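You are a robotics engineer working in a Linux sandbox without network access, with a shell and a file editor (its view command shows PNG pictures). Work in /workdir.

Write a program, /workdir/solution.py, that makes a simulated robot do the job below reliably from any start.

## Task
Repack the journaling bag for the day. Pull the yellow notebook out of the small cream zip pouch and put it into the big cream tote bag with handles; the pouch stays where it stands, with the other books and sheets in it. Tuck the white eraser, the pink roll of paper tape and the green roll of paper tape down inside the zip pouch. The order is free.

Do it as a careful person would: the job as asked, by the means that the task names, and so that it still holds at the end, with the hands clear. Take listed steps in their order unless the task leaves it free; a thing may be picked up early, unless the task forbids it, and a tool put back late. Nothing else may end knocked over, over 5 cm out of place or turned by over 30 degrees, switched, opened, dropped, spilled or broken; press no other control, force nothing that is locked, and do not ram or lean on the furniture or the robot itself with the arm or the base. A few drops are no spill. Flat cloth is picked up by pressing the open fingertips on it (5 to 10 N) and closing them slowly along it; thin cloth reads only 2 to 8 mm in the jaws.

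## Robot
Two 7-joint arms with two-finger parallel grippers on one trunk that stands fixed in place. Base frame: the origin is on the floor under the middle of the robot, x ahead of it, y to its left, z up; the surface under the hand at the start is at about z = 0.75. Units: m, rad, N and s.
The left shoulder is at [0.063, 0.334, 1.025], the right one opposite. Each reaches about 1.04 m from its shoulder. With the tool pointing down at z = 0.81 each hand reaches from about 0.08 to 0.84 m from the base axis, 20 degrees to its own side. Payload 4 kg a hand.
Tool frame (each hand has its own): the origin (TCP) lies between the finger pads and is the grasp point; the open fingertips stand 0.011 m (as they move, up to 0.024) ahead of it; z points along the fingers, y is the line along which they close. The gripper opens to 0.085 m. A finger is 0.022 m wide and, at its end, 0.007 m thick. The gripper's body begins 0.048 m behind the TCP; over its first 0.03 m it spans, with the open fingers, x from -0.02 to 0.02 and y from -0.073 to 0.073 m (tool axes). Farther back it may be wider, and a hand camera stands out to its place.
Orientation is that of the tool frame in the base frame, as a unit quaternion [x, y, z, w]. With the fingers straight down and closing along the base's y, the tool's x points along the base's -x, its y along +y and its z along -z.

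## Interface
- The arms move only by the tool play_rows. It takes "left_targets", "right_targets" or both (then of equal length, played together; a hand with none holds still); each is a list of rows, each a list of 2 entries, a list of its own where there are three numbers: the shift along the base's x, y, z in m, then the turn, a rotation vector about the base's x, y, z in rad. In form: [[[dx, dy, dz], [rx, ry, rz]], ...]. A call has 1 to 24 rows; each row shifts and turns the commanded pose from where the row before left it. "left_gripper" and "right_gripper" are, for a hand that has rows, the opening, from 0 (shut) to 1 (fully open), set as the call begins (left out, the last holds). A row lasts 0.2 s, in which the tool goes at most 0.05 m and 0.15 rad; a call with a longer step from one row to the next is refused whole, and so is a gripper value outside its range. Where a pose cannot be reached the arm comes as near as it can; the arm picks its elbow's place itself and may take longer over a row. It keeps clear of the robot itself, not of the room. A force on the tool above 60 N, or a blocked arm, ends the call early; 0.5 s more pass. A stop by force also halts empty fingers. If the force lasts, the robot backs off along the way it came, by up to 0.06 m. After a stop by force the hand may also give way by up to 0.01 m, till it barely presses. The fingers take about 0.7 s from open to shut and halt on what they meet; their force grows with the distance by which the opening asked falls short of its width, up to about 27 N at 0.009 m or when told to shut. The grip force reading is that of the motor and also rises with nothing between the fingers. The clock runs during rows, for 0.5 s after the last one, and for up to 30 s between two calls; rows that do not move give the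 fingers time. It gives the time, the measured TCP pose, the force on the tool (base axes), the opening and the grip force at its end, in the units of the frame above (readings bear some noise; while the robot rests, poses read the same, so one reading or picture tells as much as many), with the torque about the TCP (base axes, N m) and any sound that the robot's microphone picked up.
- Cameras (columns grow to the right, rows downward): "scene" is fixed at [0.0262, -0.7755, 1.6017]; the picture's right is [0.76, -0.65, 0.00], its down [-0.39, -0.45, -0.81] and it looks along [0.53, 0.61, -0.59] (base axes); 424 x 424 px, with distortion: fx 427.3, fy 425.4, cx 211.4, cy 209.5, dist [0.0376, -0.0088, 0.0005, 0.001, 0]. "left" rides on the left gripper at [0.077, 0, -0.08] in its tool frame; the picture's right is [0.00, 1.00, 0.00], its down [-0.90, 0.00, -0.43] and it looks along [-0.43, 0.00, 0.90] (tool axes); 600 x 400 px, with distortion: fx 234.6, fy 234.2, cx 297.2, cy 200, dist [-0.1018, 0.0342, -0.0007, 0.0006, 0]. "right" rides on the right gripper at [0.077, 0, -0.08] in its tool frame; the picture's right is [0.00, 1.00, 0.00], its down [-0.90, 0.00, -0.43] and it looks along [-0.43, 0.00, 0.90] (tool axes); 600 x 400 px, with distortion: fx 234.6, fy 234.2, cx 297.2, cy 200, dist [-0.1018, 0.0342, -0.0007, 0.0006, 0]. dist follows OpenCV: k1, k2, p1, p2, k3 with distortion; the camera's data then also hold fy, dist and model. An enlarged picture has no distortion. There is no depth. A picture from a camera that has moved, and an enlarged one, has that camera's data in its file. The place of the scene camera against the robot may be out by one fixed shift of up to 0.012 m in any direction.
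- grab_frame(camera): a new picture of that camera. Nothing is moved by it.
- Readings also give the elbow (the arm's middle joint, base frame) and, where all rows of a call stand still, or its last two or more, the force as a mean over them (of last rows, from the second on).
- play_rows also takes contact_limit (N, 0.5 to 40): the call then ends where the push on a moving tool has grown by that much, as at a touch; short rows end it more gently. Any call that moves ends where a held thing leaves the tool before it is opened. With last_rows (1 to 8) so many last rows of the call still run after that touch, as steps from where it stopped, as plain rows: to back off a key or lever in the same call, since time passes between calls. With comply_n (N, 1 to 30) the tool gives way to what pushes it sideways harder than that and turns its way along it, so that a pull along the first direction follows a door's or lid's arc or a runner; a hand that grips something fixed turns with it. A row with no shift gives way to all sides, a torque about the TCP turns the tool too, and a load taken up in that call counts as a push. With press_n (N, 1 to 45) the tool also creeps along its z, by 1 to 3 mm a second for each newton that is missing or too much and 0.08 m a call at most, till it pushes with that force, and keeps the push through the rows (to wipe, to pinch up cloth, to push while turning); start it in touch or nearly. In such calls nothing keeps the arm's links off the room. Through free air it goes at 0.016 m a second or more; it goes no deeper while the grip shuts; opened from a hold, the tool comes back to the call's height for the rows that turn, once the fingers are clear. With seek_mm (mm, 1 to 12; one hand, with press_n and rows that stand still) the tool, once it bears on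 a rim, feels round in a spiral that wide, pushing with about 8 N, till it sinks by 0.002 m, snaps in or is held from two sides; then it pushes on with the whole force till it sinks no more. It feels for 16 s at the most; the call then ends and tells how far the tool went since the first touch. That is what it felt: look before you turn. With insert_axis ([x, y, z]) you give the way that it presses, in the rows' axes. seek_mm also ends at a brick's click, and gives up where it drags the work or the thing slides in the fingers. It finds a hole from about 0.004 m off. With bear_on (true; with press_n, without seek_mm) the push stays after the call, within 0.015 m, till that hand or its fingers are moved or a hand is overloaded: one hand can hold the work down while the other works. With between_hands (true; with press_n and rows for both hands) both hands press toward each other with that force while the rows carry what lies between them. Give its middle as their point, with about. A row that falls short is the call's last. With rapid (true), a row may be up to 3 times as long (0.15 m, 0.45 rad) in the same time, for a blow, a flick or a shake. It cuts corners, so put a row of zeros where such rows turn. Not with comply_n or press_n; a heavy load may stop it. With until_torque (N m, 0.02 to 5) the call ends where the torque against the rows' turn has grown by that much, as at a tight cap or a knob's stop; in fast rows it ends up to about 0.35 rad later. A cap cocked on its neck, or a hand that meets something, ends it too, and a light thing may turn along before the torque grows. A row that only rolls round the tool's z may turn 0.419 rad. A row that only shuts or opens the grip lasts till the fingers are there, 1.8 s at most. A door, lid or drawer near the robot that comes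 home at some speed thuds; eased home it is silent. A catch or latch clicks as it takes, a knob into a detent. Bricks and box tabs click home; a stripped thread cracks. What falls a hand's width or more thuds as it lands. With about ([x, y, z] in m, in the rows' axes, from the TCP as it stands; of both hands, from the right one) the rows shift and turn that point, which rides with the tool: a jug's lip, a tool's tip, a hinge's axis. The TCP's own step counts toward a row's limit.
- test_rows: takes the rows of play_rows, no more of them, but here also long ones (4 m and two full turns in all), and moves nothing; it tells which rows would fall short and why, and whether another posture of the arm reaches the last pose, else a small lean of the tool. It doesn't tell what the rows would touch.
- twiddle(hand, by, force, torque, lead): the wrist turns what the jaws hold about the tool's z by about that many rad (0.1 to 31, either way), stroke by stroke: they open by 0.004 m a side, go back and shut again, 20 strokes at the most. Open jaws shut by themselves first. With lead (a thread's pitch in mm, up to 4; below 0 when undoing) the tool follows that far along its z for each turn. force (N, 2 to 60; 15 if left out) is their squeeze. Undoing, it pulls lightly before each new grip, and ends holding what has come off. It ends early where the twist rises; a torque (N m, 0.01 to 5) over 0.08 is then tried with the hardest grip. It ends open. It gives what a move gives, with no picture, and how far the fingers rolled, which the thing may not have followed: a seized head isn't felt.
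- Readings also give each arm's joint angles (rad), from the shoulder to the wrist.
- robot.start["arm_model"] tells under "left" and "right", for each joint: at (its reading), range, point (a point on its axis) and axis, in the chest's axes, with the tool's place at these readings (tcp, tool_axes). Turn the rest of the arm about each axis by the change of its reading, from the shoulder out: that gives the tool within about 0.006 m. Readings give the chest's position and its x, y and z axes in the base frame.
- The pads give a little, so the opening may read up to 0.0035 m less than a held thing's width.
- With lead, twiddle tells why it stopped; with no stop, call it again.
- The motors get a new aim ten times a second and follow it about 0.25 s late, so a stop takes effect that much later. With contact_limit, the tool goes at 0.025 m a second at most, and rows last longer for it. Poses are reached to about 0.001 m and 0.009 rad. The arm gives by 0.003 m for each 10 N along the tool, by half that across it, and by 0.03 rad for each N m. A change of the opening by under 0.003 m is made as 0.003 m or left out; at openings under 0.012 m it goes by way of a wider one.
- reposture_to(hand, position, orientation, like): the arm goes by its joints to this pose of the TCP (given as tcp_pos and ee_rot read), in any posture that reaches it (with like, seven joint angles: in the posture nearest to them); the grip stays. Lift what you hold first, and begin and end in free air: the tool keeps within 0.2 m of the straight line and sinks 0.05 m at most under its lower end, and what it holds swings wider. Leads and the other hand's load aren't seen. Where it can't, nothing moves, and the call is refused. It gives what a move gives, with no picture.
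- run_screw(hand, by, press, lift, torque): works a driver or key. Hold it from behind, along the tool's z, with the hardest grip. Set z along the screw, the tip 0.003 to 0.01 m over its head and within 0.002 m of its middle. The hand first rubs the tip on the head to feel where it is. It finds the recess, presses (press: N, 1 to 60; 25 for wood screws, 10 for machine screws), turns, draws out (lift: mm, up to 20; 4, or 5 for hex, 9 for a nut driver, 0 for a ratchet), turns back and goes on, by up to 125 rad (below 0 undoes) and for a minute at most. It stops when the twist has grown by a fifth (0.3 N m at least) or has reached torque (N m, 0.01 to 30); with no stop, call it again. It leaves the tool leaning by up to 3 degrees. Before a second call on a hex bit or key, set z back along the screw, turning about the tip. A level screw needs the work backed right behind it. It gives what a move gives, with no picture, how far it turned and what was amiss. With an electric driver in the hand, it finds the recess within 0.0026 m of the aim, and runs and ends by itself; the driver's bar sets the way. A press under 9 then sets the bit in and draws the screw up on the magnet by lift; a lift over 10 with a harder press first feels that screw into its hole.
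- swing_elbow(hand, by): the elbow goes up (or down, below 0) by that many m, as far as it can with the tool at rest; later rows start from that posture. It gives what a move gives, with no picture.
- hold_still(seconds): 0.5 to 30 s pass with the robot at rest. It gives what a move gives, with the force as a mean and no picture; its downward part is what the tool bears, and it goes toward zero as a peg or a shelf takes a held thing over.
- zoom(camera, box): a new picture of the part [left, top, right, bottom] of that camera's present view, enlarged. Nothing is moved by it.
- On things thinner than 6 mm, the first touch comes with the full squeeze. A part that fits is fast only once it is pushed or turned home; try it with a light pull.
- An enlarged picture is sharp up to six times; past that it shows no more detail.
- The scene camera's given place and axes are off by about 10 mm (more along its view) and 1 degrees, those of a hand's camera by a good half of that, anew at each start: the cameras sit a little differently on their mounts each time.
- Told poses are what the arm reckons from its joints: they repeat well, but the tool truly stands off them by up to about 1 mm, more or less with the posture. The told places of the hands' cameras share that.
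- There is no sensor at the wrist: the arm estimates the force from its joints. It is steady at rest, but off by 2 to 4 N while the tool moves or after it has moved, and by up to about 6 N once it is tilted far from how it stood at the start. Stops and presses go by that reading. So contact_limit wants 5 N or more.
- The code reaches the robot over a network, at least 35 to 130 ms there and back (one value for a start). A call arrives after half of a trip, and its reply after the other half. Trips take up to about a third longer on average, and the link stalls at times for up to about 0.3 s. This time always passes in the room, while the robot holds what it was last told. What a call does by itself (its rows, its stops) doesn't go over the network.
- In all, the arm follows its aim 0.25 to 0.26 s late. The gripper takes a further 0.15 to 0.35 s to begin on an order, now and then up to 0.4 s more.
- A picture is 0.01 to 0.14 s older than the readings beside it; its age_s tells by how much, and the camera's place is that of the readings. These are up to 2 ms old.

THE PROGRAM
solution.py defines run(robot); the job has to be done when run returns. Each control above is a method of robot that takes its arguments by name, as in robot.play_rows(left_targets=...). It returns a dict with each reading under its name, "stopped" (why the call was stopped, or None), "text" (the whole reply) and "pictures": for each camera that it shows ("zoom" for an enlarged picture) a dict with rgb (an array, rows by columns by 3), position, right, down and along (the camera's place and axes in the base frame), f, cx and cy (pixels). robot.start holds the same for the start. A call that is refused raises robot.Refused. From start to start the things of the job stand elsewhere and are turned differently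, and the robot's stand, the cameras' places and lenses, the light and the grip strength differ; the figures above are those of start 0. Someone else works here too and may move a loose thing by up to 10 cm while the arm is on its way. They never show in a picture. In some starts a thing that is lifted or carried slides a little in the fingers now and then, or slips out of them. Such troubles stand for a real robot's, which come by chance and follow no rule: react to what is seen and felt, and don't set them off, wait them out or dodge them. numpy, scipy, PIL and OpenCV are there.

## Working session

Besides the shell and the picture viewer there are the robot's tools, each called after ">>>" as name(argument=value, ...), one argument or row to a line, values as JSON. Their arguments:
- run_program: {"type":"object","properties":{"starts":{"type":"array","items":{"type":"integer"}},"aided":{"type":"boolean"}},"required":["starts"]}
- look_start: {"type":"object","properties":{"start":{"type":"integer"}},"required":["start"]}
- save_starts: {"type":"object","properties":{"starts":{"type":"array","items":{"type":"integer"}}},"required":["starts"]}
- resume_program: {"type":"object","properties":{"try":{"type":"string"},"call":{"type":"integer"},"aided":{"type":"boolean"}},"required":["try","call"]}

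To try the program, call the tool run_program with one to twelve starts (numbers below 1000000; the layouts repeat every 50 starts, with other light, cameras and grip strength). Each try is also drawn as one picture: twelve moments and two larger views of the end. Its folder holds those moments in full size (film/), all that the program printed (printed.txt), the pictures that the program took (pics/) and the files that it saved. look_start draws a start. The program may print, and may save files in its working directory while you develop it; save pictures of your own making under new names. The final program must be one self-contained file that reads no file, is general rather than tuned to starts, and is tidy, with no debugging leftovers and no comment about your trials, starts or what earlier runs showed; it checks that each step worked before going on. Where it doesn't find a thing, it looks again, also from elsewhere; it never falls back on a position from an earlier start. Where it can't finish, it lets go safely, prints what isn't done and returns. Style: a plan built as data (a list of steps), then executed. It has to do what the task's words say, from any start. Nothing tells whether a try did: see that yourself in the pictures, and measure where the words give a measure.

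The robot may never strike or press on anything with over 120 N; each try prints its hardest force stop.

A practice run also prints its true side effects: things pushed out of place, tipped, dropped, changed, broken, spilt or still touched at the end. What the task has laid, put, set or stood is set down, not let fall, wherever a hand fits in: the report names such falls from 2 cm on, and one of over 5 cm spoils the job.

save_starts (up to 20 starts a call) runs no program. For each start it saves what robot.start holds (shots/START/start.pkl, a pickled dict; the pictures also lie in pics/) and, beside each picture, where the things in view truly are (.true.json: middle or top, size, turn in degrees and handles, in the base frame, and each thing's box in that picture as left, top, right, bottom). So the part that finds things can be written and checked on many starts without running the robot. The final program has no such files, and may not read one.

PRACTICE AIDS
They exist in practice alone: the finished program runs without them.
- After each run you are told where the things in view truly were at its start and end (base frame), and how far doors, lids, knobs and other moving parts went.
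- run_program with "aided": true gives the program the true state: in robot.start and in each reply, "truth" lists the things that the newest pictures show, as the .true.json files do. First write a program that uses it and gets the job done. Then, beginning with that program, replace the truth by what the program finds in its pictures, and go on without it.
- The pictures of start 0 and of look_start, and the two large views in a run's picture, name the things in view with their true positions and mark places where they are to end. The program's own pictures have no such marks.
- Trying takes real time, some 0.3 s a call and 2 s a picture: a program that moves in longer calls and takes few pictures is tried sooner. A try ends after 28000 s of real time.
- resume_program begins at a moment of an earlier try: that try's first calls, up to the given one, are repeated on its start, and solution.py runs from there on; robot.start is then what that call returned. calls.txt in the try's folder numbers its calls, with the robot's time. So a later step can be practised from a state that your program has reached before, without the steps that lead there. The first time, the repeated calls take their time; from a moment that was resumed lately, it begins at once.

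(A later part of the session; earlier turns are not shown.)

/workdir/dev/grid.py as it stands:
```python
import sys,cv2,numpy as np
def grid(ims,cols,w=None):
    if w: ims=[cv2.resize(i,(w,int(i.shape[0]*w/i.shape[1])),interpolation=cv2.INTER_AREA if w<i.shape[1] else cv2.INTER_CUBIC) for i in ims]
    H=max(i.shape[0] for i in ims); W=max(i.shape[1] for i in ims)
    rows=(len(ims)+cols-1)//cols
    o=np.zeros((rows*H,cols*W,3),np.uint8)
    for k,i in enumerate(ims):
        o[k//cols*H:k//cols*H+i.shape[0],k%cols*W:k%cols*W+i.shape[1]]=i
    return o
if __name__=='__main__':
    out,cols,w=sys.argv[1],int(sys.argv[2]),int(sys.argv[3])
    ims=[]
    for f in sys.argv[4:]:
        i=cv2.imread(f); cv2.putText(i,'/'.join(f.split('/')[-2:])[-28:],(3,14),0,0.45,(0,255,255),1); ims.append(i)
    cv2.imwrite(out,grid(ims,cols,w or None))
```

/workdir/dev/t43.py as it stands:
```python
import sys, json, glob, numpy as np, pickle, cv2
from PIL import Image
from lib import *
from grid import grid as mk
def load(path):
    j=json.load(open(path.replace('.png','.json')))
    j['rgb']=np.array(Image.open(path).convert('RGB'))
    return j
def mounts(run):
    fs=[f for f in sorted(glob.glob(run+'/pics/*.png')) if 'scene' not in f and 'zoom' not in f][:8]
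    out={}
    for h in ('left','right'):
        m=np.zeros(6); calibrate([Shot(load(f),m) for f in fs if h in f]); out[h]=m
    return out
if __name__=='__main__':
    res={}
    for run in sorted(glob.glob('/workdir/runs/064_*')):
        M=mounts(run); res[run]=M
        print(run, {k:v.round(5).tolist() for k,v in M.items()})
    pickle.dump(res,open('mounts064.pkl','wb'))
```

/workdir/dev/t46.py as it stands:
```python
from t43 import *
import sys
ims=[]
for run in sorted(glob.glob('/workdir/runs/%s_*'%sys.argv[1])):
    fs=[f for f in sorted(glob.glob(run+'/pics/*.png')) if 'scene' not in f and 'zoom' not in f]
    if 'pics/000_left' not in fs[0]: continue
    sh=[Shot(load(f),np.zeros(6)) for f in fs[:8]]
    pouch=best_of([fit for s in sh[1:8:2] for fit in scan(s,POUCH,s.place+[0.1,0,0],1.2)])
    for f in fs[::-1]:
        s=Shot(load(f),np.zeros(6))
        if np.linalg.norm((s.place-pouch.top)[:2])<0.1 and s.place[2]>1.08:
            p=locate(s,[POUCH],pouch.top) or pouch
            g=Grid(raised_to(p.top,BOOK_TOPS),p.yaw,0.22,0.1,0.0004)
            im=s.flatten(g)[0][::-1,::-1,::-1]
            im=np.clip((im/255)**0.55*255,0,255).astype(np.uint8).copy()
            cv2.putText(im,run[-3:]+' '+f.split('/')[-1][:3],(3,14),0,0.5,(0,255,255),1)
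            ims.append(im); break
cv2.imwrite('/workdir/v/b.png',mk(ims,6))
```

>>> run_program(
  starts=[475,476,478,481,482,483,484,485,486,488,489,493],
  aided=false,
)

```text
start 475: the program ran to its end; ended at 615 s after 292 calls; force stops 0; side effects: sticker book tipped; sticker book on the floor; mesh brush pen was pushed out of place; mesh pen blue was pushed out of place; mesh highlighter was pushed out of place; mesh pen black was pushed out of place; picture: runs/077_start475/film.png
truly, at the start (base frame, m): yellow notebook middle [0.677, -0.256, 0.808], turned 82.0 degrees; canvas tote bag middle [0.968, -0.076, 0.834]; eraser middle [0.41, -0.242, 0.756], turned -142.0 degrees; canvas zip pouch middle [0.671, -0.255, 0.808]; washi tape roll middle [0.419, -0.007, 0.757], turned -87.0 degrees; washi tape roll middle [0.498, 0.239, 0.757], turned -40.0 degrees
truly, at the end (base frame, m): yellow notebook middle [0.915, -0.077, 0.806], turned 11.0 degrees; canvas tote bag middle [0.967, -0.076, 0.835]; eraser middle [0.67, -0.252, 0.803], turned 172.0 degrees; canvas zip pouch middle [0.671, -0.255, 0.808]; washi tape roll middle [0.691, -0.255, 0.771], turned 172.0 degrees
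truly, parts that move: grey notebook cover turns from 0 (shut) to 180 (open) degrees: -0 at the start, -0 to -0 on the way, 0 at the end; yellow notebook cover turns from 0 (shut) to 180 (open) degrees: 0 at the start, 0 to 0 on the way, -0 at the end; zip pull turns from 0 (shut) to 25 (open) degrees: -5.7 at the start, -5.7 to 25 on the way, 25 at the end; white memo book cover turns from 0 (shut) to 180 (open) degrees: -0 at the start, -0 to -0 on the way, -0 at the end; key ring turns from 0 (shut) to 120 (open) degrees: -2.6 at the start, -36.4 to -1.1 on the way, -20.2 at the end; lobster clasp turns from 0 (shut) to 110 (open) degrees: -1.8 at the start, -16.2 to -1.8 on the way, -9.2 at the end; flowered planner strap turns from 0 (shut) to 90 (open) degrees: -0 at the start, -0 to -0 on the way, -0 at the end; flowered planner cover turns from 0 (shut) to 180 (open) degrees: 0 at the start, 0 to 0 on the way, 0 at the end
take the yellow notebook out of the pouch for the tote: the right arm was stopped: stopped in row 4 (right hand): the held thing left the tool; the commanded pose is now the measured one
take the yellow notebook out of the pouch for the tote: the right arm was stopped: stopped in row 3 (right hand): the held thing left the tool; the commanded pose is now the measured one
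tuck the pink roll into the pouch: the right arm was stopped: stopped in row 5 (right hand): the held thing left the tool; the commanded pose is now the measured one
tuck the green roll into the pouch: the right arm was stopped: stopped in row 19 (right hand): the held thing left the tool; the commanded pose is now the measured one
tuck the green roll into the pouch: the right arm was stopped: stopped in row 14 (right hand): the held thing left the tool; the commanded pose is now the measured one
tuck the green roll into the pouch: the right arm was stopped: stopped in row 11 (right hand): the held thing left the tool; the commanded pose is now the measured one

start 476: the program ran to its end; ended at 347 s after 155 calls; force stops 0; side effects: none; picture: runs/077_start476/film.png
truly, at the start (base frame, m): yellow notebook middle [0.677, -0.056, 0.808], turned 82.0 degrees; canvas tote bag middle [0.968, 0.124, 0.834]; eraser middle [0.261, 0.111, 0.756], turned -49.0 degrees; canvas zip pouch middle [0.671, -0.055, 0.808]; washi tape roll middle [0.319, -0.023, 0.757], turned -59.0 degrees; washi tape roll middle [0.374, 0.327, 0.757], turned -147.0 degrees
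truly, at the end (base frame, m): yellow notebook middle [0.916, 0.135, 0.808], turned -179.0 degrees; canvas tote bag middle [0.967, 0.124, 0.834]; canvas zip pouch middle [0.671, -0.055, 0.808]; washi tape roll middle [0.606, -0.047, 0.771], turned -7.0 degrees
truly, parts that move: flowered planner strap turns from 0 (shut) to 90 (open) degrees: -0 at the start, -0 to -0 on the way, -0 at the end; pink sticker book cover turns from 0 (shut) to 180 (open) degrees: -0 at the start, -0 to -0 on the way, -0 at the end; zip pull turns from 0 (shut) to 25 (open) degrees: -5.7 at the start, -5.7 to 25 on the way, 25 at the end; key ring turns from 0 (shut) to 120 (open) degrees: -2.6 at the start, -32.1 to -1.5 on the way, -21.4 at the end; lobster clasp turns from 0 (shut) to 110 (open) degrees: -1.8 at the start, -19 to -1.8 on the way, -9.6 at the end; grey notebook cover turns from 0 (shut) to 180 (open) degrees: -0 at the start, -0 to -0 on the way, 0 at the end; yellow notebook cover turns from 0 (shut) to 180 (open) degrees: 0 at the start, 0 to 0 on the way, -0 at the end; flowered planner cover turns from 0 (shut) to 180 (open) degrees: 0 at the start, 0 to 0 on the way, 0 at the end
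tuck the green roll into the pouch: the right arm fell short

start 478: the program ran to its end; ended at 329 s after 154 calls; force stops 0; side effects: none; picture: runs/077_start478/film.png
truly, at the start (base frame, m): yellow notebook middle [0.677, -0.256, 0.808], turned 82.0 degrees; canvas tote bag middle [0.968, -0.076, 0.834]; eraser middle [0.468, -0.168, 0.756], turned -78.0 degrees; canvas zip pouch middle [0.671, -0.255, 0.808]; washi tape roll middle [0.453, -0.028, 0.757], turned 178.0 degrees; washi tape roll middle [0.7, 0.16, 0.757], turned -175.0 degrees; sticker sheet middle [0.663, -0.279, 0.807], its own corners [[0.605, -0.273, 0.751], [0.72, -0.289, 0.751], [0.72, -0.285, 0.862], [0.605, -0.27, 0.862]], 10% lying open; kraft card middle [0.666, -0.282, 0.807], its own corners [[0.621, -0.277, 0.751], [0.711, -0.289, 0.751], [0.711, -0.285, 0.863], [0.622, -0.273, 0.863]], 11% lying open; sticker sheet middle [0.663, -0.278, 0.805], its own corners [[0.602, -0.271, 0.751], [0.723, -0.287, 0.751], [0.723, -0.285, 0.859], [0.602, -0.269, 0.859]], 10% lying open; grey notebook middle [0.67, -0.27, 0.802], turned 83.0 degrees; grey notebook cover middle [0.671, -0.262, 0.803], turned to -0.0 degrees (shut 0.0, open 180.0); zip pull middle [0.759, -0.278, 0.877], turned to -5.7 degrees (shut 0.0, open 25.0); yellow notebook cover middle [0.678, -0.249, 0.807], turned to 0.0 degrees (shut 0.0, open 180.0); white memo book middle [0.679, -0.24, 0.803], turned -89.0 degrees; white memo book cover middle [0.68, -0.233, 0.804], turned to -0.0 degrees (shut 0.0, open 180.0); black sticker album cover middle [0.679, -0.228, 0.8], turned to -0.0 degrees (shut 0.0, open 180.0)
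truly, at the end (base frame, m): yellow notebook middle [0.923, -0.076, 0.808], turned -179.0 degrees; canvas tote bag middle [0.967, -0.076, 0.835]; canvas zip pouch middle [0.671, -0.255, 0.808]; washi tape roll middle [0.728, -0.26, 0.772], turned -8.0 degrees
truly, parts that move: grey notebook cover turns from 0 (shut) to 180 (open) degrees: -0 at the start, -0 to 0.1 on the way, 0 at the end; zip pull turns from 0 (shut) to 25 (open) degrees: -5.7 at the start, -5.7 to 25 on the way, 25 at the end; yellow notebook cover turns from 0 (shut) to 180 (open) degrees: 0 at the start, 0 to 0 on the way, -0 at the end; white memo book cover turns from 0 (shut) to 180 (open) degrees: -0 at the start, -0 to -0 on the way, -0 at the end; black sticker album cover turns from 0 (shut) to 180 (open) degrees: -0 at the start, -0 to -0 on the way, -0 at the end; key ring turns from 0 (shut) to 120 (open) degrees: -2.6 at the start, -31.2 to -1.9 on the way, -20.4 at the end; lobster clasp turns from 0 (shut) to 110 (open) degrees: -1.8 at the start, -17.7 to -1.3 on the way, -9.3 at the end; flowered planner strap turns from 0 (shut) to 90 (open) degrees: -0 at the start, -0 to -0 on the way, -0 at the end
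tuck the pink roll into the pouch: the right arm was stopped: stopped in row 5 (right hand): the held thing left the tool; the commanded pose is now the measured one

start 481: the program ran to its end; ended at 283 s after 139 calls; force stops 0; side effects: none; picture: runs/077_start481/film.png
truly, at the start (base frame, m): yellow notebook middle [0.677, 0.244, 0.808], turned 82.0 degrees; canvas tote bag middle [0.968, 0.424, 0.834]; eraser middle [0.286, 0.154, 0.756], turned 149.0 degrees; canvas zip pouch middle [0.672, 0.245, 0.808]; washi tape roll middle [0.324, 0.5, 0.757], turned -98.0 degrees; washi tape roll middle [0.456, 0.315, 0.757], turned 53.0 degrees; pen middle [0.56, -0.021, 0.76], turned -142.0 degrees; mesh pen pouch middle [0.582, -0.035, 0.765]; brush pen middle [0.587, -0.027, 0.761], turned 43.0 degrees; pink sticker book cover middle [0.594, 0.016, 0.755], turned to -0.0 degrees (shut 0.0, open 180.0); pink sticker book middle [0.593, 0.017, 0.752], turned -45.0 degrees; highlighter middle [0.609, -0.037, 0.765], turned 43.0 degrees; pen middle [0.612, -0.06, 0.761], turned -137.0 degrees; sticker sheet middle [0.663, 0.221, 0.807], its own corners [[0.605, 0.227, 0.751], [0.72, 0.211, 0.751], [0.72, 0.215, 0.862], [0.606, 0.23, 0.862]], 10% lying open; kraft card middle [0.666, 0.218, 0.807], its own corners [[0.621, 0.223, 0.751], [0.711, 0.211, 0.751], [0.711, 0.215, 0.863], [0.622, 0.227, 0.863]], 11% lying open; sticker sheet middle [0.663, 0.222, 0.805], its own corners [[0.602, 0.229, 0.751], [0.723, 0.213, 0.751], [0.724, 0.215, 0.859], [0.603, 0.231, 0.859]], 10% lying open
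truly, at the end (base frame, m): yellow notebook middle [0.916, 0.436, 0.808], turned 180.0 degrees; canvas tote bag middle [0.967, 0.424, 0.834]; eraser middle [0.67, 0.246, 0.803], turned 174.0 degrees; canvas zip pouch middle [0.672, 0.245, 0.808]; washi tape roll middle [0.648, 0.248, 0.771], turned 172.0 degrees; washi tape roll middle [0.695, 0.242, 0.771], turned -5.0 degrees
truly, parts that move: pink sticker book cover turns from 0 (shut) to 180 (open) degrees: -0 at the start, -0 to -0 on the way, -0 at the end; yellow notebook cover turns from 0 (shut) to 180 (open) degrees: 0 at the start, 0 to 0 on the way, -0 at the end; white memo book cover turns from 0 (shut) to 180 (open) degrees: -0 at the start, -0 to -0 on the way, -0 at the end; zip pull turns from 0 (shut) to 25 (open) degrees: -5.7 at the start, -5.7 to 25 on the way, 25 at the end; key ring turns from 0 (shut) to 120 (open) degrees: -2.6 at the start, -30.1 to -0.6 on the way, -20.1 at the end; lobster clasp turns from 0 (shut) to 110 (open) degrees: -1.8 at the start, -17.8 to -1.7 on the way, -9.5 at the end; grey notebook cover turns from 0 (shut) to 180 (open) degrees: -0 at the start, -0 to -0 on the way, -0 at the end; flowered planner strap turns from 0 (shut) to 90 (open) degrees: -0 at the start, -0 to -0 on the way, -0 at the end

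start 482: the program ran to its end; ended at 349 s after 167 calls; force stops 0; side effects: none; picture: runs/077_start482/film.png
truly, at the start (base frame, m): yellow notebook middle [0.677, -0.256, 0.808], turned 82.0 degrees; canvas tote bag middle [0.968, -0.076, 0.834]; eraser middle [0.463, -0.186, 0.756], turned -119.0 degrees; canvas zip pouch middle [0.671, -0.255, 0.808]; washi tape roll middle [0.697, -0.061, 0.757], turned -134.0 degrees; washi tape roll middle [0.488, 0.216, 0.757], turned 152.0 degrees
truly, at the end (base frame, m): yellow notebook middle [0.92, -0.078, 0.808], turned -179.0 degrees; canvas tote bag middle [0.967, -0.076, 0.834]; eraser middle [0.685, -0.254, 0.778], turned -7.0 degrees; canvas zip pouch middle [0.671, -0.255, 0.808]; washi tape roll middle [0.606, -0.242, 0.772], turned 171.0 degrees; washi tape roll middle [0.73, -0.261, 0.772], turned -7.0 degrees
truly, parts that move: grey notebook cover turns from 0 (shut) to 180 (open) degrees: -0 at the start, -0 to -0 on the way, 0 at the end; yellow notebook cover turns from 0 (shut) to 180 (open) degrees: 0 at the start, -0.1 to 0 on the way, -0 at the end; zip pull turns from 0 (shut) to 25 (open) degrees: -5.7 at the start, -5.7 to 25 on the way, 25 at the end; white memo book cover turns from 0 (shut) to 180 (open) degrees: -0 at the start, -0 to -0 on the way, -0 at the end; key ring turns from 0 (shut) to 120 (open) degrees: -2.6 at the start, -30.2 to -1.7 on the way, -21.1 at the end; lobster clasp turns from 0 (shut) to 110 (open) degrees: -1.8 at the start, -17.6 to -1.8 on the way, -9.8 at the end; flowered planner strap turns from 0 (shut) to 90 (open) degrees: -0 at the start, -0 to -0 on the way, -0 at the end; flowered planner cover turns from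 0 (shut) to 180 (open) degrees: 0 at the start, 0 to 0 on the way, 0 at the end
tuck the eraser into the pouch: the right arm fell short

start 483: the program ran to its end; ended at 291 s after 138 calls; force stops 0; side effects: none; picture: runs/077_start483/film.png
truly, at the start (base frame, m): yellow notebook middle [0.677, 0.144, 0.808], turned 82.0 degrees; canvas tote bag middle [0.968, 0.324, 0.834]; eraser middle [0.267, 0.202, 0.756], turned -180.0 degrees; canvas zip pouch middle [0.671, 0.145, 0.808]; washi tape roll middle [0.429, 0.218, 0.757], turned 151.0 degrees; washi tape roll middle [0.53, 0.699, 0.757], turned -37.0 degrees; sticker sheet middle [0.663, 0.121, 0.807], its own corners [[0.605, 0.127, 0.751], [0.72, 0.111, 0.751], [0.72, 0.115, 0.862], [0.606, 0.13, 0.862]], 10% lying open; sticker sheet middle [0.663, 0.122, 0.805], its own corners [[0.602, 0.129, 0.751], [0.723, 0.113, 0.751], [0.724, 0.115, 0.859], [0.603, 0.131, 0.859]], 10% lying open; pen middle [0.56, -0.121, 0.76], turned -142.0 degrees; zip pull middle [0.759, 0.122, 0.877], turned to -5.7 degrees (shut 0.0, open 25.0); grey notebook middle [0.67, 0.13, 0.802], turned 83.0 degrees; pink sticker book cover middle [0.594, -0.084, 0.755], turned to -0.0 degrees (shut 0.0, open 180.0); grey notebook cover middle [0.672, 0.138, 0.803], turned to -0.0 degrees (shut 0.0, open 180.0); mesh pen pouch middle [0.582, -0.135, 0.765]; pink sticker book middle [0.593, -0.083, 0.752], turned -45.0 degrees; brush pen middle [0.587, -0.127, 0.761], turned 43.0 degrees
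truly, at the end (base frame, m): yellow notebook middle [0.916, 0.335, 0.808], turned -180.0 degrees; canvas tote bag middle [0.967, 0.324, 0.834]; eraser middle [0.653, 0.146, 0.784], turned -8.0 degrees; canvas zip pouch middle [0.671, 0.144, 0.808]; washi tape roll middle [0.625, 0.154, 0.772], turned 171.0 degrees; washi tape roll middle [0.72, 0.14, 0.772], turned -8.0 degrees
truly, parts that move: zip pull turns from 0 (shut) to 25 (open) degrees: -5.7 at the start, -5.7 to 25 on the way, 25 at the end; pink sticker book cover turns from 0 (shut) to 180 (open) degrees: -0 at the start, -0 to -0 on the way, -0 at the end; grey notebook cover turns from 0 (shut) to 180 (open) degrees: -0 at the start, -0 to -0 on the way, 0 at the end; white memo book cover turns from 0 (shut) to 180 (open) degrees: -0 at the start, -0 to -0 on the way, -0 at the end; yellow notebook cover turns from 0 (shut) to 180 (open) degrees: 0 at the start, -0.1 to 0 on the way, -0 at the end; lobster clasp turns from 0 (shut) to 110 (open) degrees: -1.8 at the start, -15.1 to -1.8 on the way, -10.3 at the end; flowered planner strap turns from 0 (shut) to 90 (open) degrees: -0 at the start, -0 to -0 on the way, -0 at the end; flowered planner cover turns from 0 (shut) to 180 (open) degrees: 0 at the start, 0 to 0 on the way, 0 at the end

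start 484: the program ran to its end; ended at 311 s after 145 calls; force stops 0; side effects: none; picture: runs/077_start484/film.png
truly, at the start (base frame, m): yellow notebook middle [0.677, -0.156, 0.808], turned 82.0 degrees; canvas tote bag middle [0.968, 0.024, 0.834]; eraser middle [0.404, -0.15, 0.756], turned -147.0 degrees; canvas zip pouch middle [0.671, -0.155, 0.808]; washi tape roll middle [0.767, 0.028, 0.757], turned 172.0 degrees; washi tape roll middle [0.701, 0.017, 0.757], turned -165.0 degrees; grey notebook middle [0.67, -0.17, 0.802], turned 83.0 degrees; grey notebook cover middle [0.671, -0.162, 0.803], turned to -0.0 degrees (shut 0.0, open 180.0)
truly, at the end (base frame, m): yellow notebook middle [0.922, 0.023, 0.808], turned -179.0 degrees; canvas tote bag middle [0.967, 0.024, 0.834]; eraser middle [0.672, -0.153, 0.803], turned 169.0 degrees; canvas zip pouch middle [0.671, -0.155, 0.808]; washi tape roll middle [0.648, -0.149, 0.772], turned -9.0 degrees
truly, parts that move: grey notebook cover turns from 0 (shut) to 180 (open) degrees: -0 at the start, -0 to 0.1 on the way, -0 at the end; pink sticker book cover turns from 0 (shut) to 180 (open) degrees: -0 at the start, -0 to -0 on the way, -0 at the end; zip pull turns from 0 (shut) to 25 (open) degrees: -5.7 at the start, -5.7 to 25 on the way, 25 at the end; key ring turns from 0 (shut) to 120 (open) degrees: -2.6 at the start, -30.3 to -1.8 on the way, -22.2 at the end; lobster clasp turns from 0 (shut) to 110 (open) degrees: -1.8 at the start, -16.4 to -1.8 on the way, -10.5 at the end; yellow notebook cover turns from 0 (shut) to 180 (open) degrees: 0 at the start, 0 to 0 on the way, 0 at the end; flowered planner strap turns from 0 (shut) to 90 (open) degrees: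 -0 at the start, -0 to -0 on the way, -0 at the end; flowered planner cover turns from 0 (shut) to 180 (open) degrees: 0 at the start, 0 to 0 on the way, 0 at the end

start 485: the program ran to its end; ended at 358 s after 161 calls; force stops 0; side effects: none; picture: runs/077_start485/film.png
truly, at the start (base frame, m): yellow notebook middle [0.677, -0.156, 0.808], turned 82.0 degrees; canvas tote bag middle [0.968, 0.024, 0.834]; eraser middle [0.54, 0.164, 0.756], turned 32.0 degrees; canvas zip pouch middle [0.671, -0.155, 0.808]; washi tape roll middle [0.619, 0.155, 0.757], turned -144.0 degrees; washi tape roll middle [0.833, 0.238, 0.757], turned -146.0 degrees
truly, at the end (base frame, m): yellow notebook middle [0.92, 0.025, 0.808], turned -179.0 degrees; canvas tote bag middle [0.967, 0.024, 0.835]; canvas zip pouch middle [0.671, -0.155, 0.808]; washi tape roll middle [0.706, -0.158, 0.771], turned 173.0 degrees
truly, parts that move: pink sticker book cover turns from 0 (shut) to 180 (open) degrees: -0 at the start, -0 to -0 on the way, -0 at the end; zip pull turns from 0 (shut) to 25 (open) degrees: -5.7 at the start, -5.8 to 25 on the way, 25 at the end; key ring turns from 0 (shut) to 120 (open) degrees: -2.6 at the start, -29.6 to -0.1 on the way, -20.8 at the end; lobster clasp turns from 0 (shut) to 110 (open) degrees: -1.8 at the start, -15.8 to -1.8 on the way, -9.1 at the end; yellow notebook cover turns from 0 (shut) to 180 (open) degrees: 0 at the start, -0.1 to 0 on the way, 0 at the end; grey notebook cover turns from 0 (shut) to 180 (open) degrees: -0 at the start, -0 to -0 on the way, -0 at the end; flowered planner strap turns from 0 (shut) to 90 (open) degrees: -0 at the start, -0 to -0 on the way, -0 at the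 end; flowered planner cover turns from 0 (shut) to 180 (open) degrees: 0 at the start, 0 to 0 on the way, 0 at the end

start 486: the program ran to its end; ended at 397 s after 199 calls; force stops 0; side effects: none; picture: runs/077_start486/film.png
truly, at the start (base frame, m): yellow notebook middle [0.677, -0.456, 0.808], turned 82.0 degrees; canvas tote bag middle [0.968, -0.276, 0.834]; eraser middle [0.266, -0.463, 0.756], turned 153.0 degrees; canvas zip pouch middle [0.671, -0.455, 0.808]; washi tape roll middle [0.731, -0.213, 0.757], turned -53.0 degrees; washi tape roll middle [0.439, -0.094, 0.757], turned -91.0 degrees; chipboard card middle [0.65, 0.08, 0.751], turned -86.0 degrees
truly, at the end (base frame, m): canvas tote bag middle [0.967, -0.276, 0.834]; canvas zip pouch middle [0.671, -0.455, 0.808]; washi tape roll middle [0.605, -0.444, 0.772], turned -9.0 degrees; washi tape roll middle [0.718, -0.459, 0.772], turned 175.0 degrees
truly, parts that move: yellow notebook cover turns from 0 (shut) to 180 (open) degrees: 0 at the start, -0.1 to 0 on the way, -0 at the end; zip pull turns from 0 (shut) to 25 (open) degrees: -5.7 at the start, -5.7 to 25 on the way, 25 at the end; white memo book cover turns from 0 (shut) to 180 (open) degrees: -0 at the start, -0 to -0 on the way, -0 at the end; black sticker album cover turns from 0 (shut) to 180 (open) degrees: -0 at the start, -0 to -0 on the way, -0 at the end; grey notebook cover turns from 0 (shut) to 180 (open) degrees: -0 at the start, -0 to -0 on the way, 0 at the end; lobster clasp turns from 0 (shut) to 110 (open) degrees: -1.8 at the start, -17.8 to -1.8 on the way, -10.9 at the end; flowered planner strap turns from 0 (shut) to 90 (open) degrees: -0 at the start, -0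 to -0 on the way, -0 at the end; black journal cover turns from 0 (shut) to 180 (open) degrees: 1 at the start, 1 to 10 on the way, 5.1 at the end
tuck the eraser into the pouch: the right arm was stopped: stopped in row 5 (right hand): the held thing left the tool; the commanded pose is now the measured one
tuck the eraser into the pouch: the right arm was stopped: stopped in row 14 (right hand): the held thing left the tool; the commanded pose is now the measured one

start 488: the program ran to its end; ended at 296 s after 142 calls; force stops 0; side effects: none; picture: runs/077_start488/film.png
truly, at the start (base frame, m): yellow notebook middle [0.677, -0.156, 0.808], turned 82.0 degrees; canvas tote bag middle [0.968, 0.024, 0.834]; eraser middle [0.386, 0.011, 0.756], turned 41.0 degrees; canvas zip pouch middle [0.671, -0.155, 0.808]; washi tape roll middle [0.77, 0.189, 0.757], turned -118.0 degrees; washi tape roll middle [0.45, 0.169, 0.757], turned 174.0 degrees
truly, at the end (base frame, m): yellow notebook middle [0.919, 0.023, 0.808], turned -178.0 degrees; canvas tote bag middle [0.967, 0.024, 0.835]; canvas zip pouch middle [0.671, -0.155, 0.808]; washi tape roll middle [0.633, -0.15, 0.772], turned 173.0 degrees
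truly, parts that move: pink sticker book cover turns from 0 (shut) to 180 (open) degrees: -0 at the start, -0 to -0 on the way, -0 at the end; zip pull turns from 0 (shut) to 25 (open) degrees: -5.7 at the start, -5.7 to 25 on the way, 25 at the end; key ring turns from 0 (shut) to 120 (open) degrees: -2.6 at the start, -30.5 to -0.5 on the way, -20.7 at the end; lobster clasp turns from 0 (shut) to 110 (open) degrees: -1.8 at the start, -18.1 to -1.8 on the way, -8.5 at the end; yellow notebook cover turns from 0 (shut) to 180 (open) degrees: 0 at the start, 0 to 0 on the way, 0 at the end; grey notebook cover turns from 0 (shut) to 180 (open) degrees: -0 at the start, -0 to -0 on the way, -0 at the end; flowered planner strap turns from 0 (shut) to 90 (open) degrees: -0 at the start, -0 to -0 on the way, -0 at the end; flowered planner cover turns from 0 (shut) to 180 (open) degrees: 0 at the start, 0 to 0 on the way, 0 at the end

start 489: the program ran to its end; ended at 322 s after 148 calls; force stops 0; side effects: none; picture: runs/077_start489/film.png
truly, at the start (base frame, m): yellow notebook middle [0.677, -0.056, 0.808], turned 82.0 degrees; canvas tote bag middle [0.968, 0.124, 0.834]; eraser middle [0.43, -0.046, 0.756], turned 145.0 degrees; canvas zip pouch middle [0.671, -0.055, 0.808]; washi tape roll middle [0.459, 0.281, 0.757], turned -24.0 degrees; washi tape roll middle [0.379, 0.391, 0.757], turned 103.0 degrees; watercolour pad middle [0.6, -0.7, 0.754], turned -90.0 degrees
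truly, at the end (base frame, m): yellow notebook middle [0.916, 0.136, 0.808], turned -180.0 degrees; canvas tote bag middle [0.967, 0.124, 0.835]; eraser middle [0.707, -0.057, 0.762], turned -10.0 degrees; canvas zip pouch middle [0.671, -0.055, 0.808]; washi tape roll middle [0.647, -0.049, 0.772], turned -8.0 degrees; washi tape roll middle [0.605, -0.046, 0.772], turned -7.0 degrees
truly, parts that move: flowered planner strap turns from 0 (shut) to 90 (open) degrees: -0 at the start, -0 to -0 on the way, -0 at the end; pink sticker book cover turns from 0 (shut) to 180 (open) degrees: -0 at the start, -0 to -0 on the way, -0 at the end; zip pull turns from 0 (shut) to 25 (open) degrees: -5.7 at the start, -5.7 to 25 on the way, 25 at the end; key ring turns from 0 (shut) to 120 (open) degrees: -2.6 at the start, -24.2 to -2 on the way, -22.7 at the end; lobster clasp turns from 0 (shut) to 110 (open) degrees: -1.8 at the start, -13.8 to -1.4 on the way, -12.5 at the end; grey notebook cover turns from 0 (shut) to 180 (open) degrees: -0 at the start, -0 to -0 on the way, 0 at the end; yellow notebook cover turns from 0 (shut) to 180 (open) degrees: 0 at the start, -0.1 to 0 on the way, -0 at the end; flowered planner cover turns from 0 (shut) to 180 (open) degrees: 0 at the start, 0 to 0 on the way, 0 at the end

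start 493: the program ran to its end; ended at 281 s after 139 calls; force stops 0; side effects: none; picture: runs/077_start493/film.png
truly, at the start (base frame, m): yellow notebook middle [0.677, 0.244, 0.808], turned 82.0 degrees; canvas tote bag middle [0.968, 0.424, 0.834]; eraser middle [0.629, 0.383, 0.756], turned -6.0 degrees; canvas zip pouch middle [0.672, 0.245, 0.808]; washi tape roll middle [0.629, 0.508, 0.757], turned -26.0 degrees; washi tape roll middle [0.556, 0.35, 0.757], turned -109.0 degrees; pen middle [0.56, -0.021, 0.76], turned -142.0 degrees; mesh pen pouch middle [0.582, -0.035, 0.765]; brush pen middle [0.587, -0.027, 0.761], turned 43.0 degrees; pink sticker book cover middle [0.594, 0.016, 0.755], turned to -0.0 degrees (shut 0.0, open 180.0); pink sticker book middle [0.593, 0.017, 0.752], turned -45.0 degrees; highlighter middle [0.609, -0.037, 0.765], turned 43.0 degrees; pen middle [0.612, -0.06, 0.761], turned -137.0 degrees; sticker sheet middle [0.663, 0.221, 0.807], its own corners [[0.605, 0.227, 0.751], [0.72, 0.211, 0.751], [0.72, 0.215, 0.862], [0.606, 0.23, 0.862]], 10% lying open; kraft card middle [0.666, 0.218, 0.807], its own corners [[0.621, 0.223, 0.751], [0.711, 0.211, 0.751], [0.711, 0.215, 0.863], [0.622, 0.227, 0.863]], 11% lying open; sticker sheet middle [0.663, 0.222, 0.805], its own corners [[0.602, 0.229, 0.751], [0.723, 0.213, 0.751], [0.724, 0.215, 0.859], [0.603, 0.231, 0.859]], 10% lying open
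truly, at the end (base frame, m): yellow notebook middle [0.92, 0.436, 0.808], turned 171.0 degrees; canvas tote bag middle [0.967, 0.424, 0.834]; eraser middle [0.672, 0.246, 0.803], turned -7.0 degrees; canvas zip pouch middle [0.671, 0.244, 0.808]; washi tape roll middle [0.645, 0.248, 0.771], turned -7.0 degrees; washi tape roll middle [0.689, 0.242, 0.771], turned -8.0 degrees
truly, parts that move: pink sticker book cover turns from 0 (shut) to 180 (open) degrees: -0 at the start, -0 to -0 on the way, -0 at the end; yellow notebook cover turns from 0 (shut) to 180 (open) degrees: 0 at the start, -0.1 to 0 on the way, -0 at the end; white memo book cover turns from 0 (shut) to 180 (open) degrees: -0 at the start, -0 to -0 on the way, -0 at the end; zip pull turns from 0 (shut) to 25 (open) degrees: -5.7 at the start, -5.7 to 25 on the way, 25 at the end; key ring turns from 0 (shut) to 120 (open) degrees: -2.6 at the start, -28.6 to 1.5 on the way, -19.7 at the end; lobster clasp turns from 0 (shut) to 110 (open) degrees: -1.8 at the start, -15.2 to -1.8 on the way, -8.9 at the end; grey notebook cover turns from 0 (shut) to 180 (open) degrees: -0 at the start, -0 to -0 on the way, -0 at the end; flowered planner strap turns from 0 (shut) to 90 (open) degrees: -0 at the start, -0 to -0 on the way, -0 at the end
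```

```bash
cd /workdir/dev; python t46.py 077; ls ../runs/077_start475/pics/*.png | sed 's/.*\///' | tr '\n' ' '; ls ../runs/077_start486/pics/*.png | sed 's/.*\///' | tr '\n' ' '
```

```text
000_left.png 000_right.png 000_scene.png 004_left.png 008_left.png 011_left.png 017_right.png 021_right.png 024_right.png 034_right.png 038_right.png 041_right.png 045_right.png 072_right.png 075_right.png 079_right.png 098_right.png 101_right.png 105_right.png 108_right.png 111_right.png 115_right.png 118_right.png 123_right.png 135_right.png 140_right.png 146_right.png 163_right.png 168_right.png 180_right.png 184_right.png 197_right.png 201_right.png 213_right.png 217_right.png 224_right.png 240_right.png 244_right.png 251_right.png 266_right.png 269_right.png 272_right.png 275_right.png 287_right.png 298_right.png 307_right.png 330_right.png 000_left.png 000_right.png 000_scene.png 004_left.png 008_left.png 011_left.png 017_right.png 021_right.png 024_right.png 033_right.png 037_right.png 041_right.png 044_right.png 076_right.png 080_right.png 083_right.png 088_right.png 096_right.png 111_right.png 116_right.png 124_right.png 141_right.png 145_right.png 158_right.png 170_right.png 174_right.png 191_right.png 203_right.png 208_right.png 214_right.png 231_right.png 
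```

View /workdir/v/b.png

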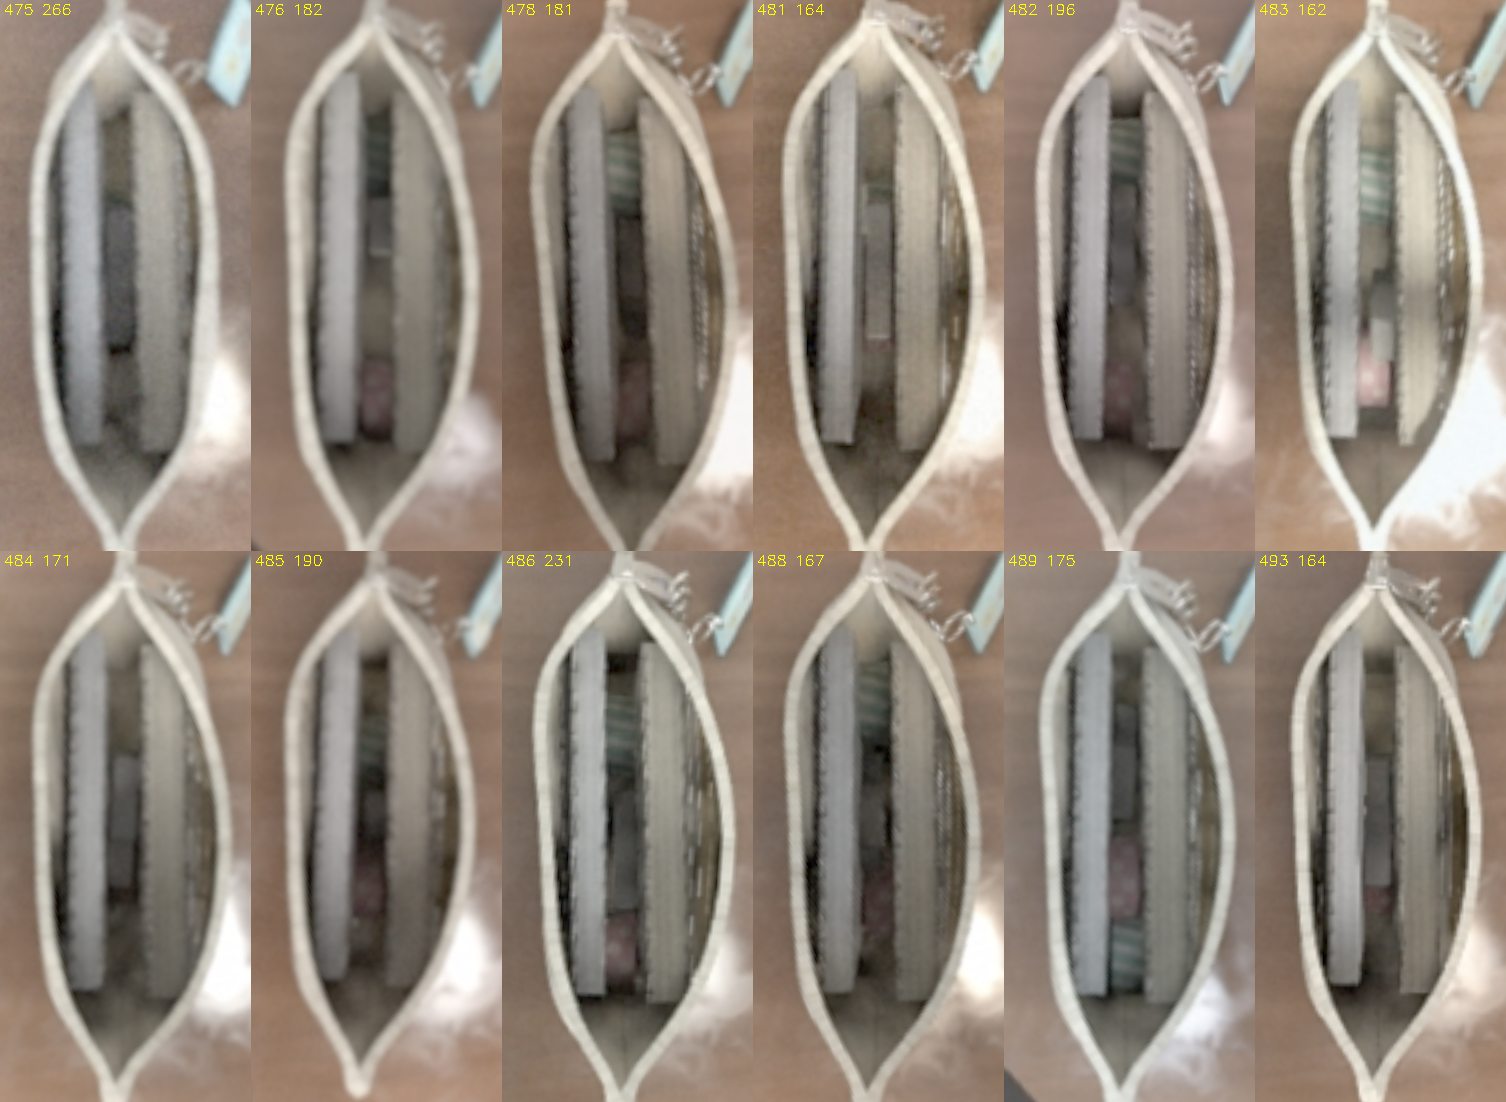

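View /workdir/runs/077_start475/film.png

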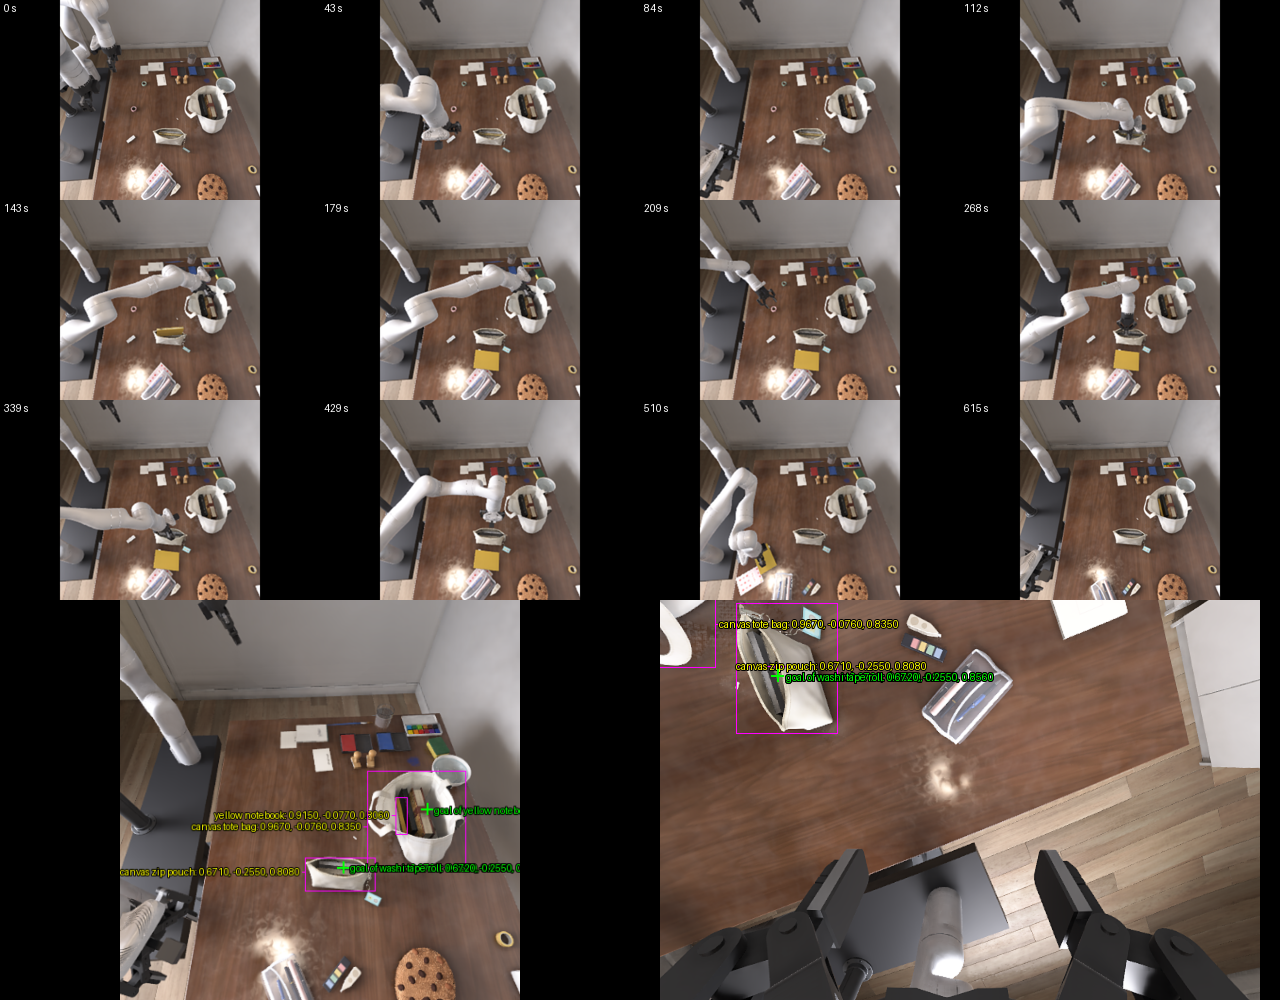

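```bash
cd /workdir/dev; R=../runs/077_start475/pics; python grid.py ../v/a.png 3 620 $R/075_right.png $R/079_right.png $R/101_right.png $R/275_right.png $R/287_right.png ../runs/077_start486/pics/076_right.png; sed -n 33,84p ../runs/077_start475/calls.txt | tr '\n' ';'; echo; sed -n 228,262p ../runs/077_start475/calls.txt | tr '\n' ';'
```

```text
33 105.6 s play_rows;34 106.7 s hold_still;35 106.7 s grab_frame;36 107.9 s play_rows;37 108.7 s play_rows;38 110.4 s play_rows;39 112.0 s play_rows;40 112.9 s play_rows;41 114.9 s play_rows;42 116.2 s play_rows;43 117.7 s play_rows;44 119.7 s play_rows;45 121.0 s play_rows;46 122.9 s play_rows;47 124.2 s play_rows;48 126.0 s play_rows;49 127.2 s play_rows;50 128.8 s play_rows;51 129.9 s play_rows;52 132.6 s reposture_to;53 134.9 s play_rows;54 140.6 s play_rows;55 141.7 s play_rows;56 142.8 s hold_still;57 142.8 s grab_frame;58 146.3 s play_rows;59 147.4 s hold_still;60 147.4 s grab_frame;61 150.7 s play_rows;62 151.8 s hold_still;63 151.8 s grab_frame;64 153.2 s play_rows;65 153.9 s play_rows;66 154.7 s play_rows;67 158.5 s play_rows;68 160.2 s play_rows;69 161.1 s play_rows;70 162.9 s play_rows;71 164.2 s play_rows;72 165.8 s play_rows;73 166.7 s play_rows;74 169.6 s reposture_to;75 171.9 s play_rows;76 177.6 s play_rows;77 178.6 s play_rows;78 179.6 s hold_still;79 179.7 s grab_frame;80 183.5 s play_rows;81 184.5 s hold_still;82 184.6 s grab_frame;83 187.3 s play_rows;84 188.3 s hold_still;
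228 450.2 s play_rows;229 454.7 s play_rows;230 455.8 s hold_still;231 455.8 s grab_frame;232 460.4 s play_rows;233 461.5 s hold_still;234 461.5 s grab_frame;235 467.5 s play_rows;236 468.6 s hold_still;237 468.6 s grab_frame;238 472.1 s play_rows;239 473.2 s hold_still;240 473.2 s grab_frame;241 479.5 s test_rows;242 483.0 s play_rows;243 485.9 s play_rows;244 486.7 s play_rows;245 492.1 s play_rows;246 497.4 s play_rows;247 498.4 s play_rows;248 499.4 s play_rows;249 503.0 s play_rows;250 504.0 s hold_still;251 504.1 s grab_frame;252 504.6 s test_rows;253 509.9 s play_rows;254 510.7 s play_rows;255 513.6 s play_rows;256 519.1 s play_rows;257 520.9 s play_rows;258 522.4 s play_rows;259 527.6 s play_rows;260 528.6 s hold_still;261 528.7 s grab_frame;262 529.1 s test_rows;
```

View /workdir/v/a.png

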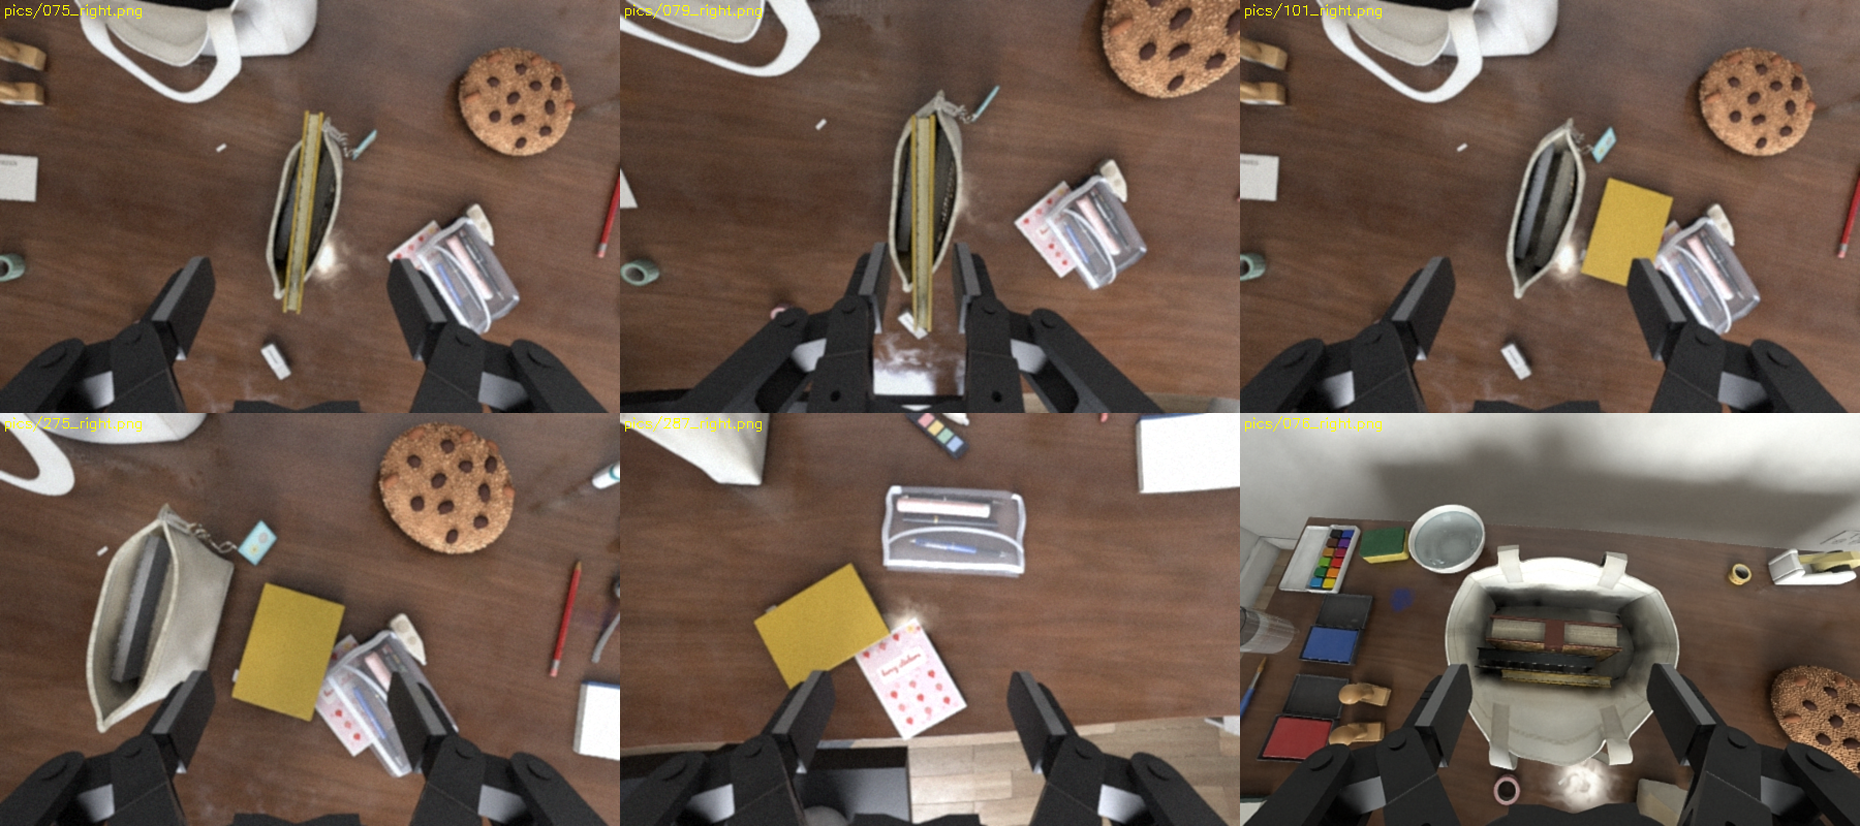

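```bash
cd /workdir; cmp solution.py dev/lib_v10.py && echo same; wc -l solution.py; ls; ls tries 2>/dev/null | tail -20
```

```text
same
1436 solution.py
__pycache__
dev
pics
runs
shots
solution.py
start0
v
```

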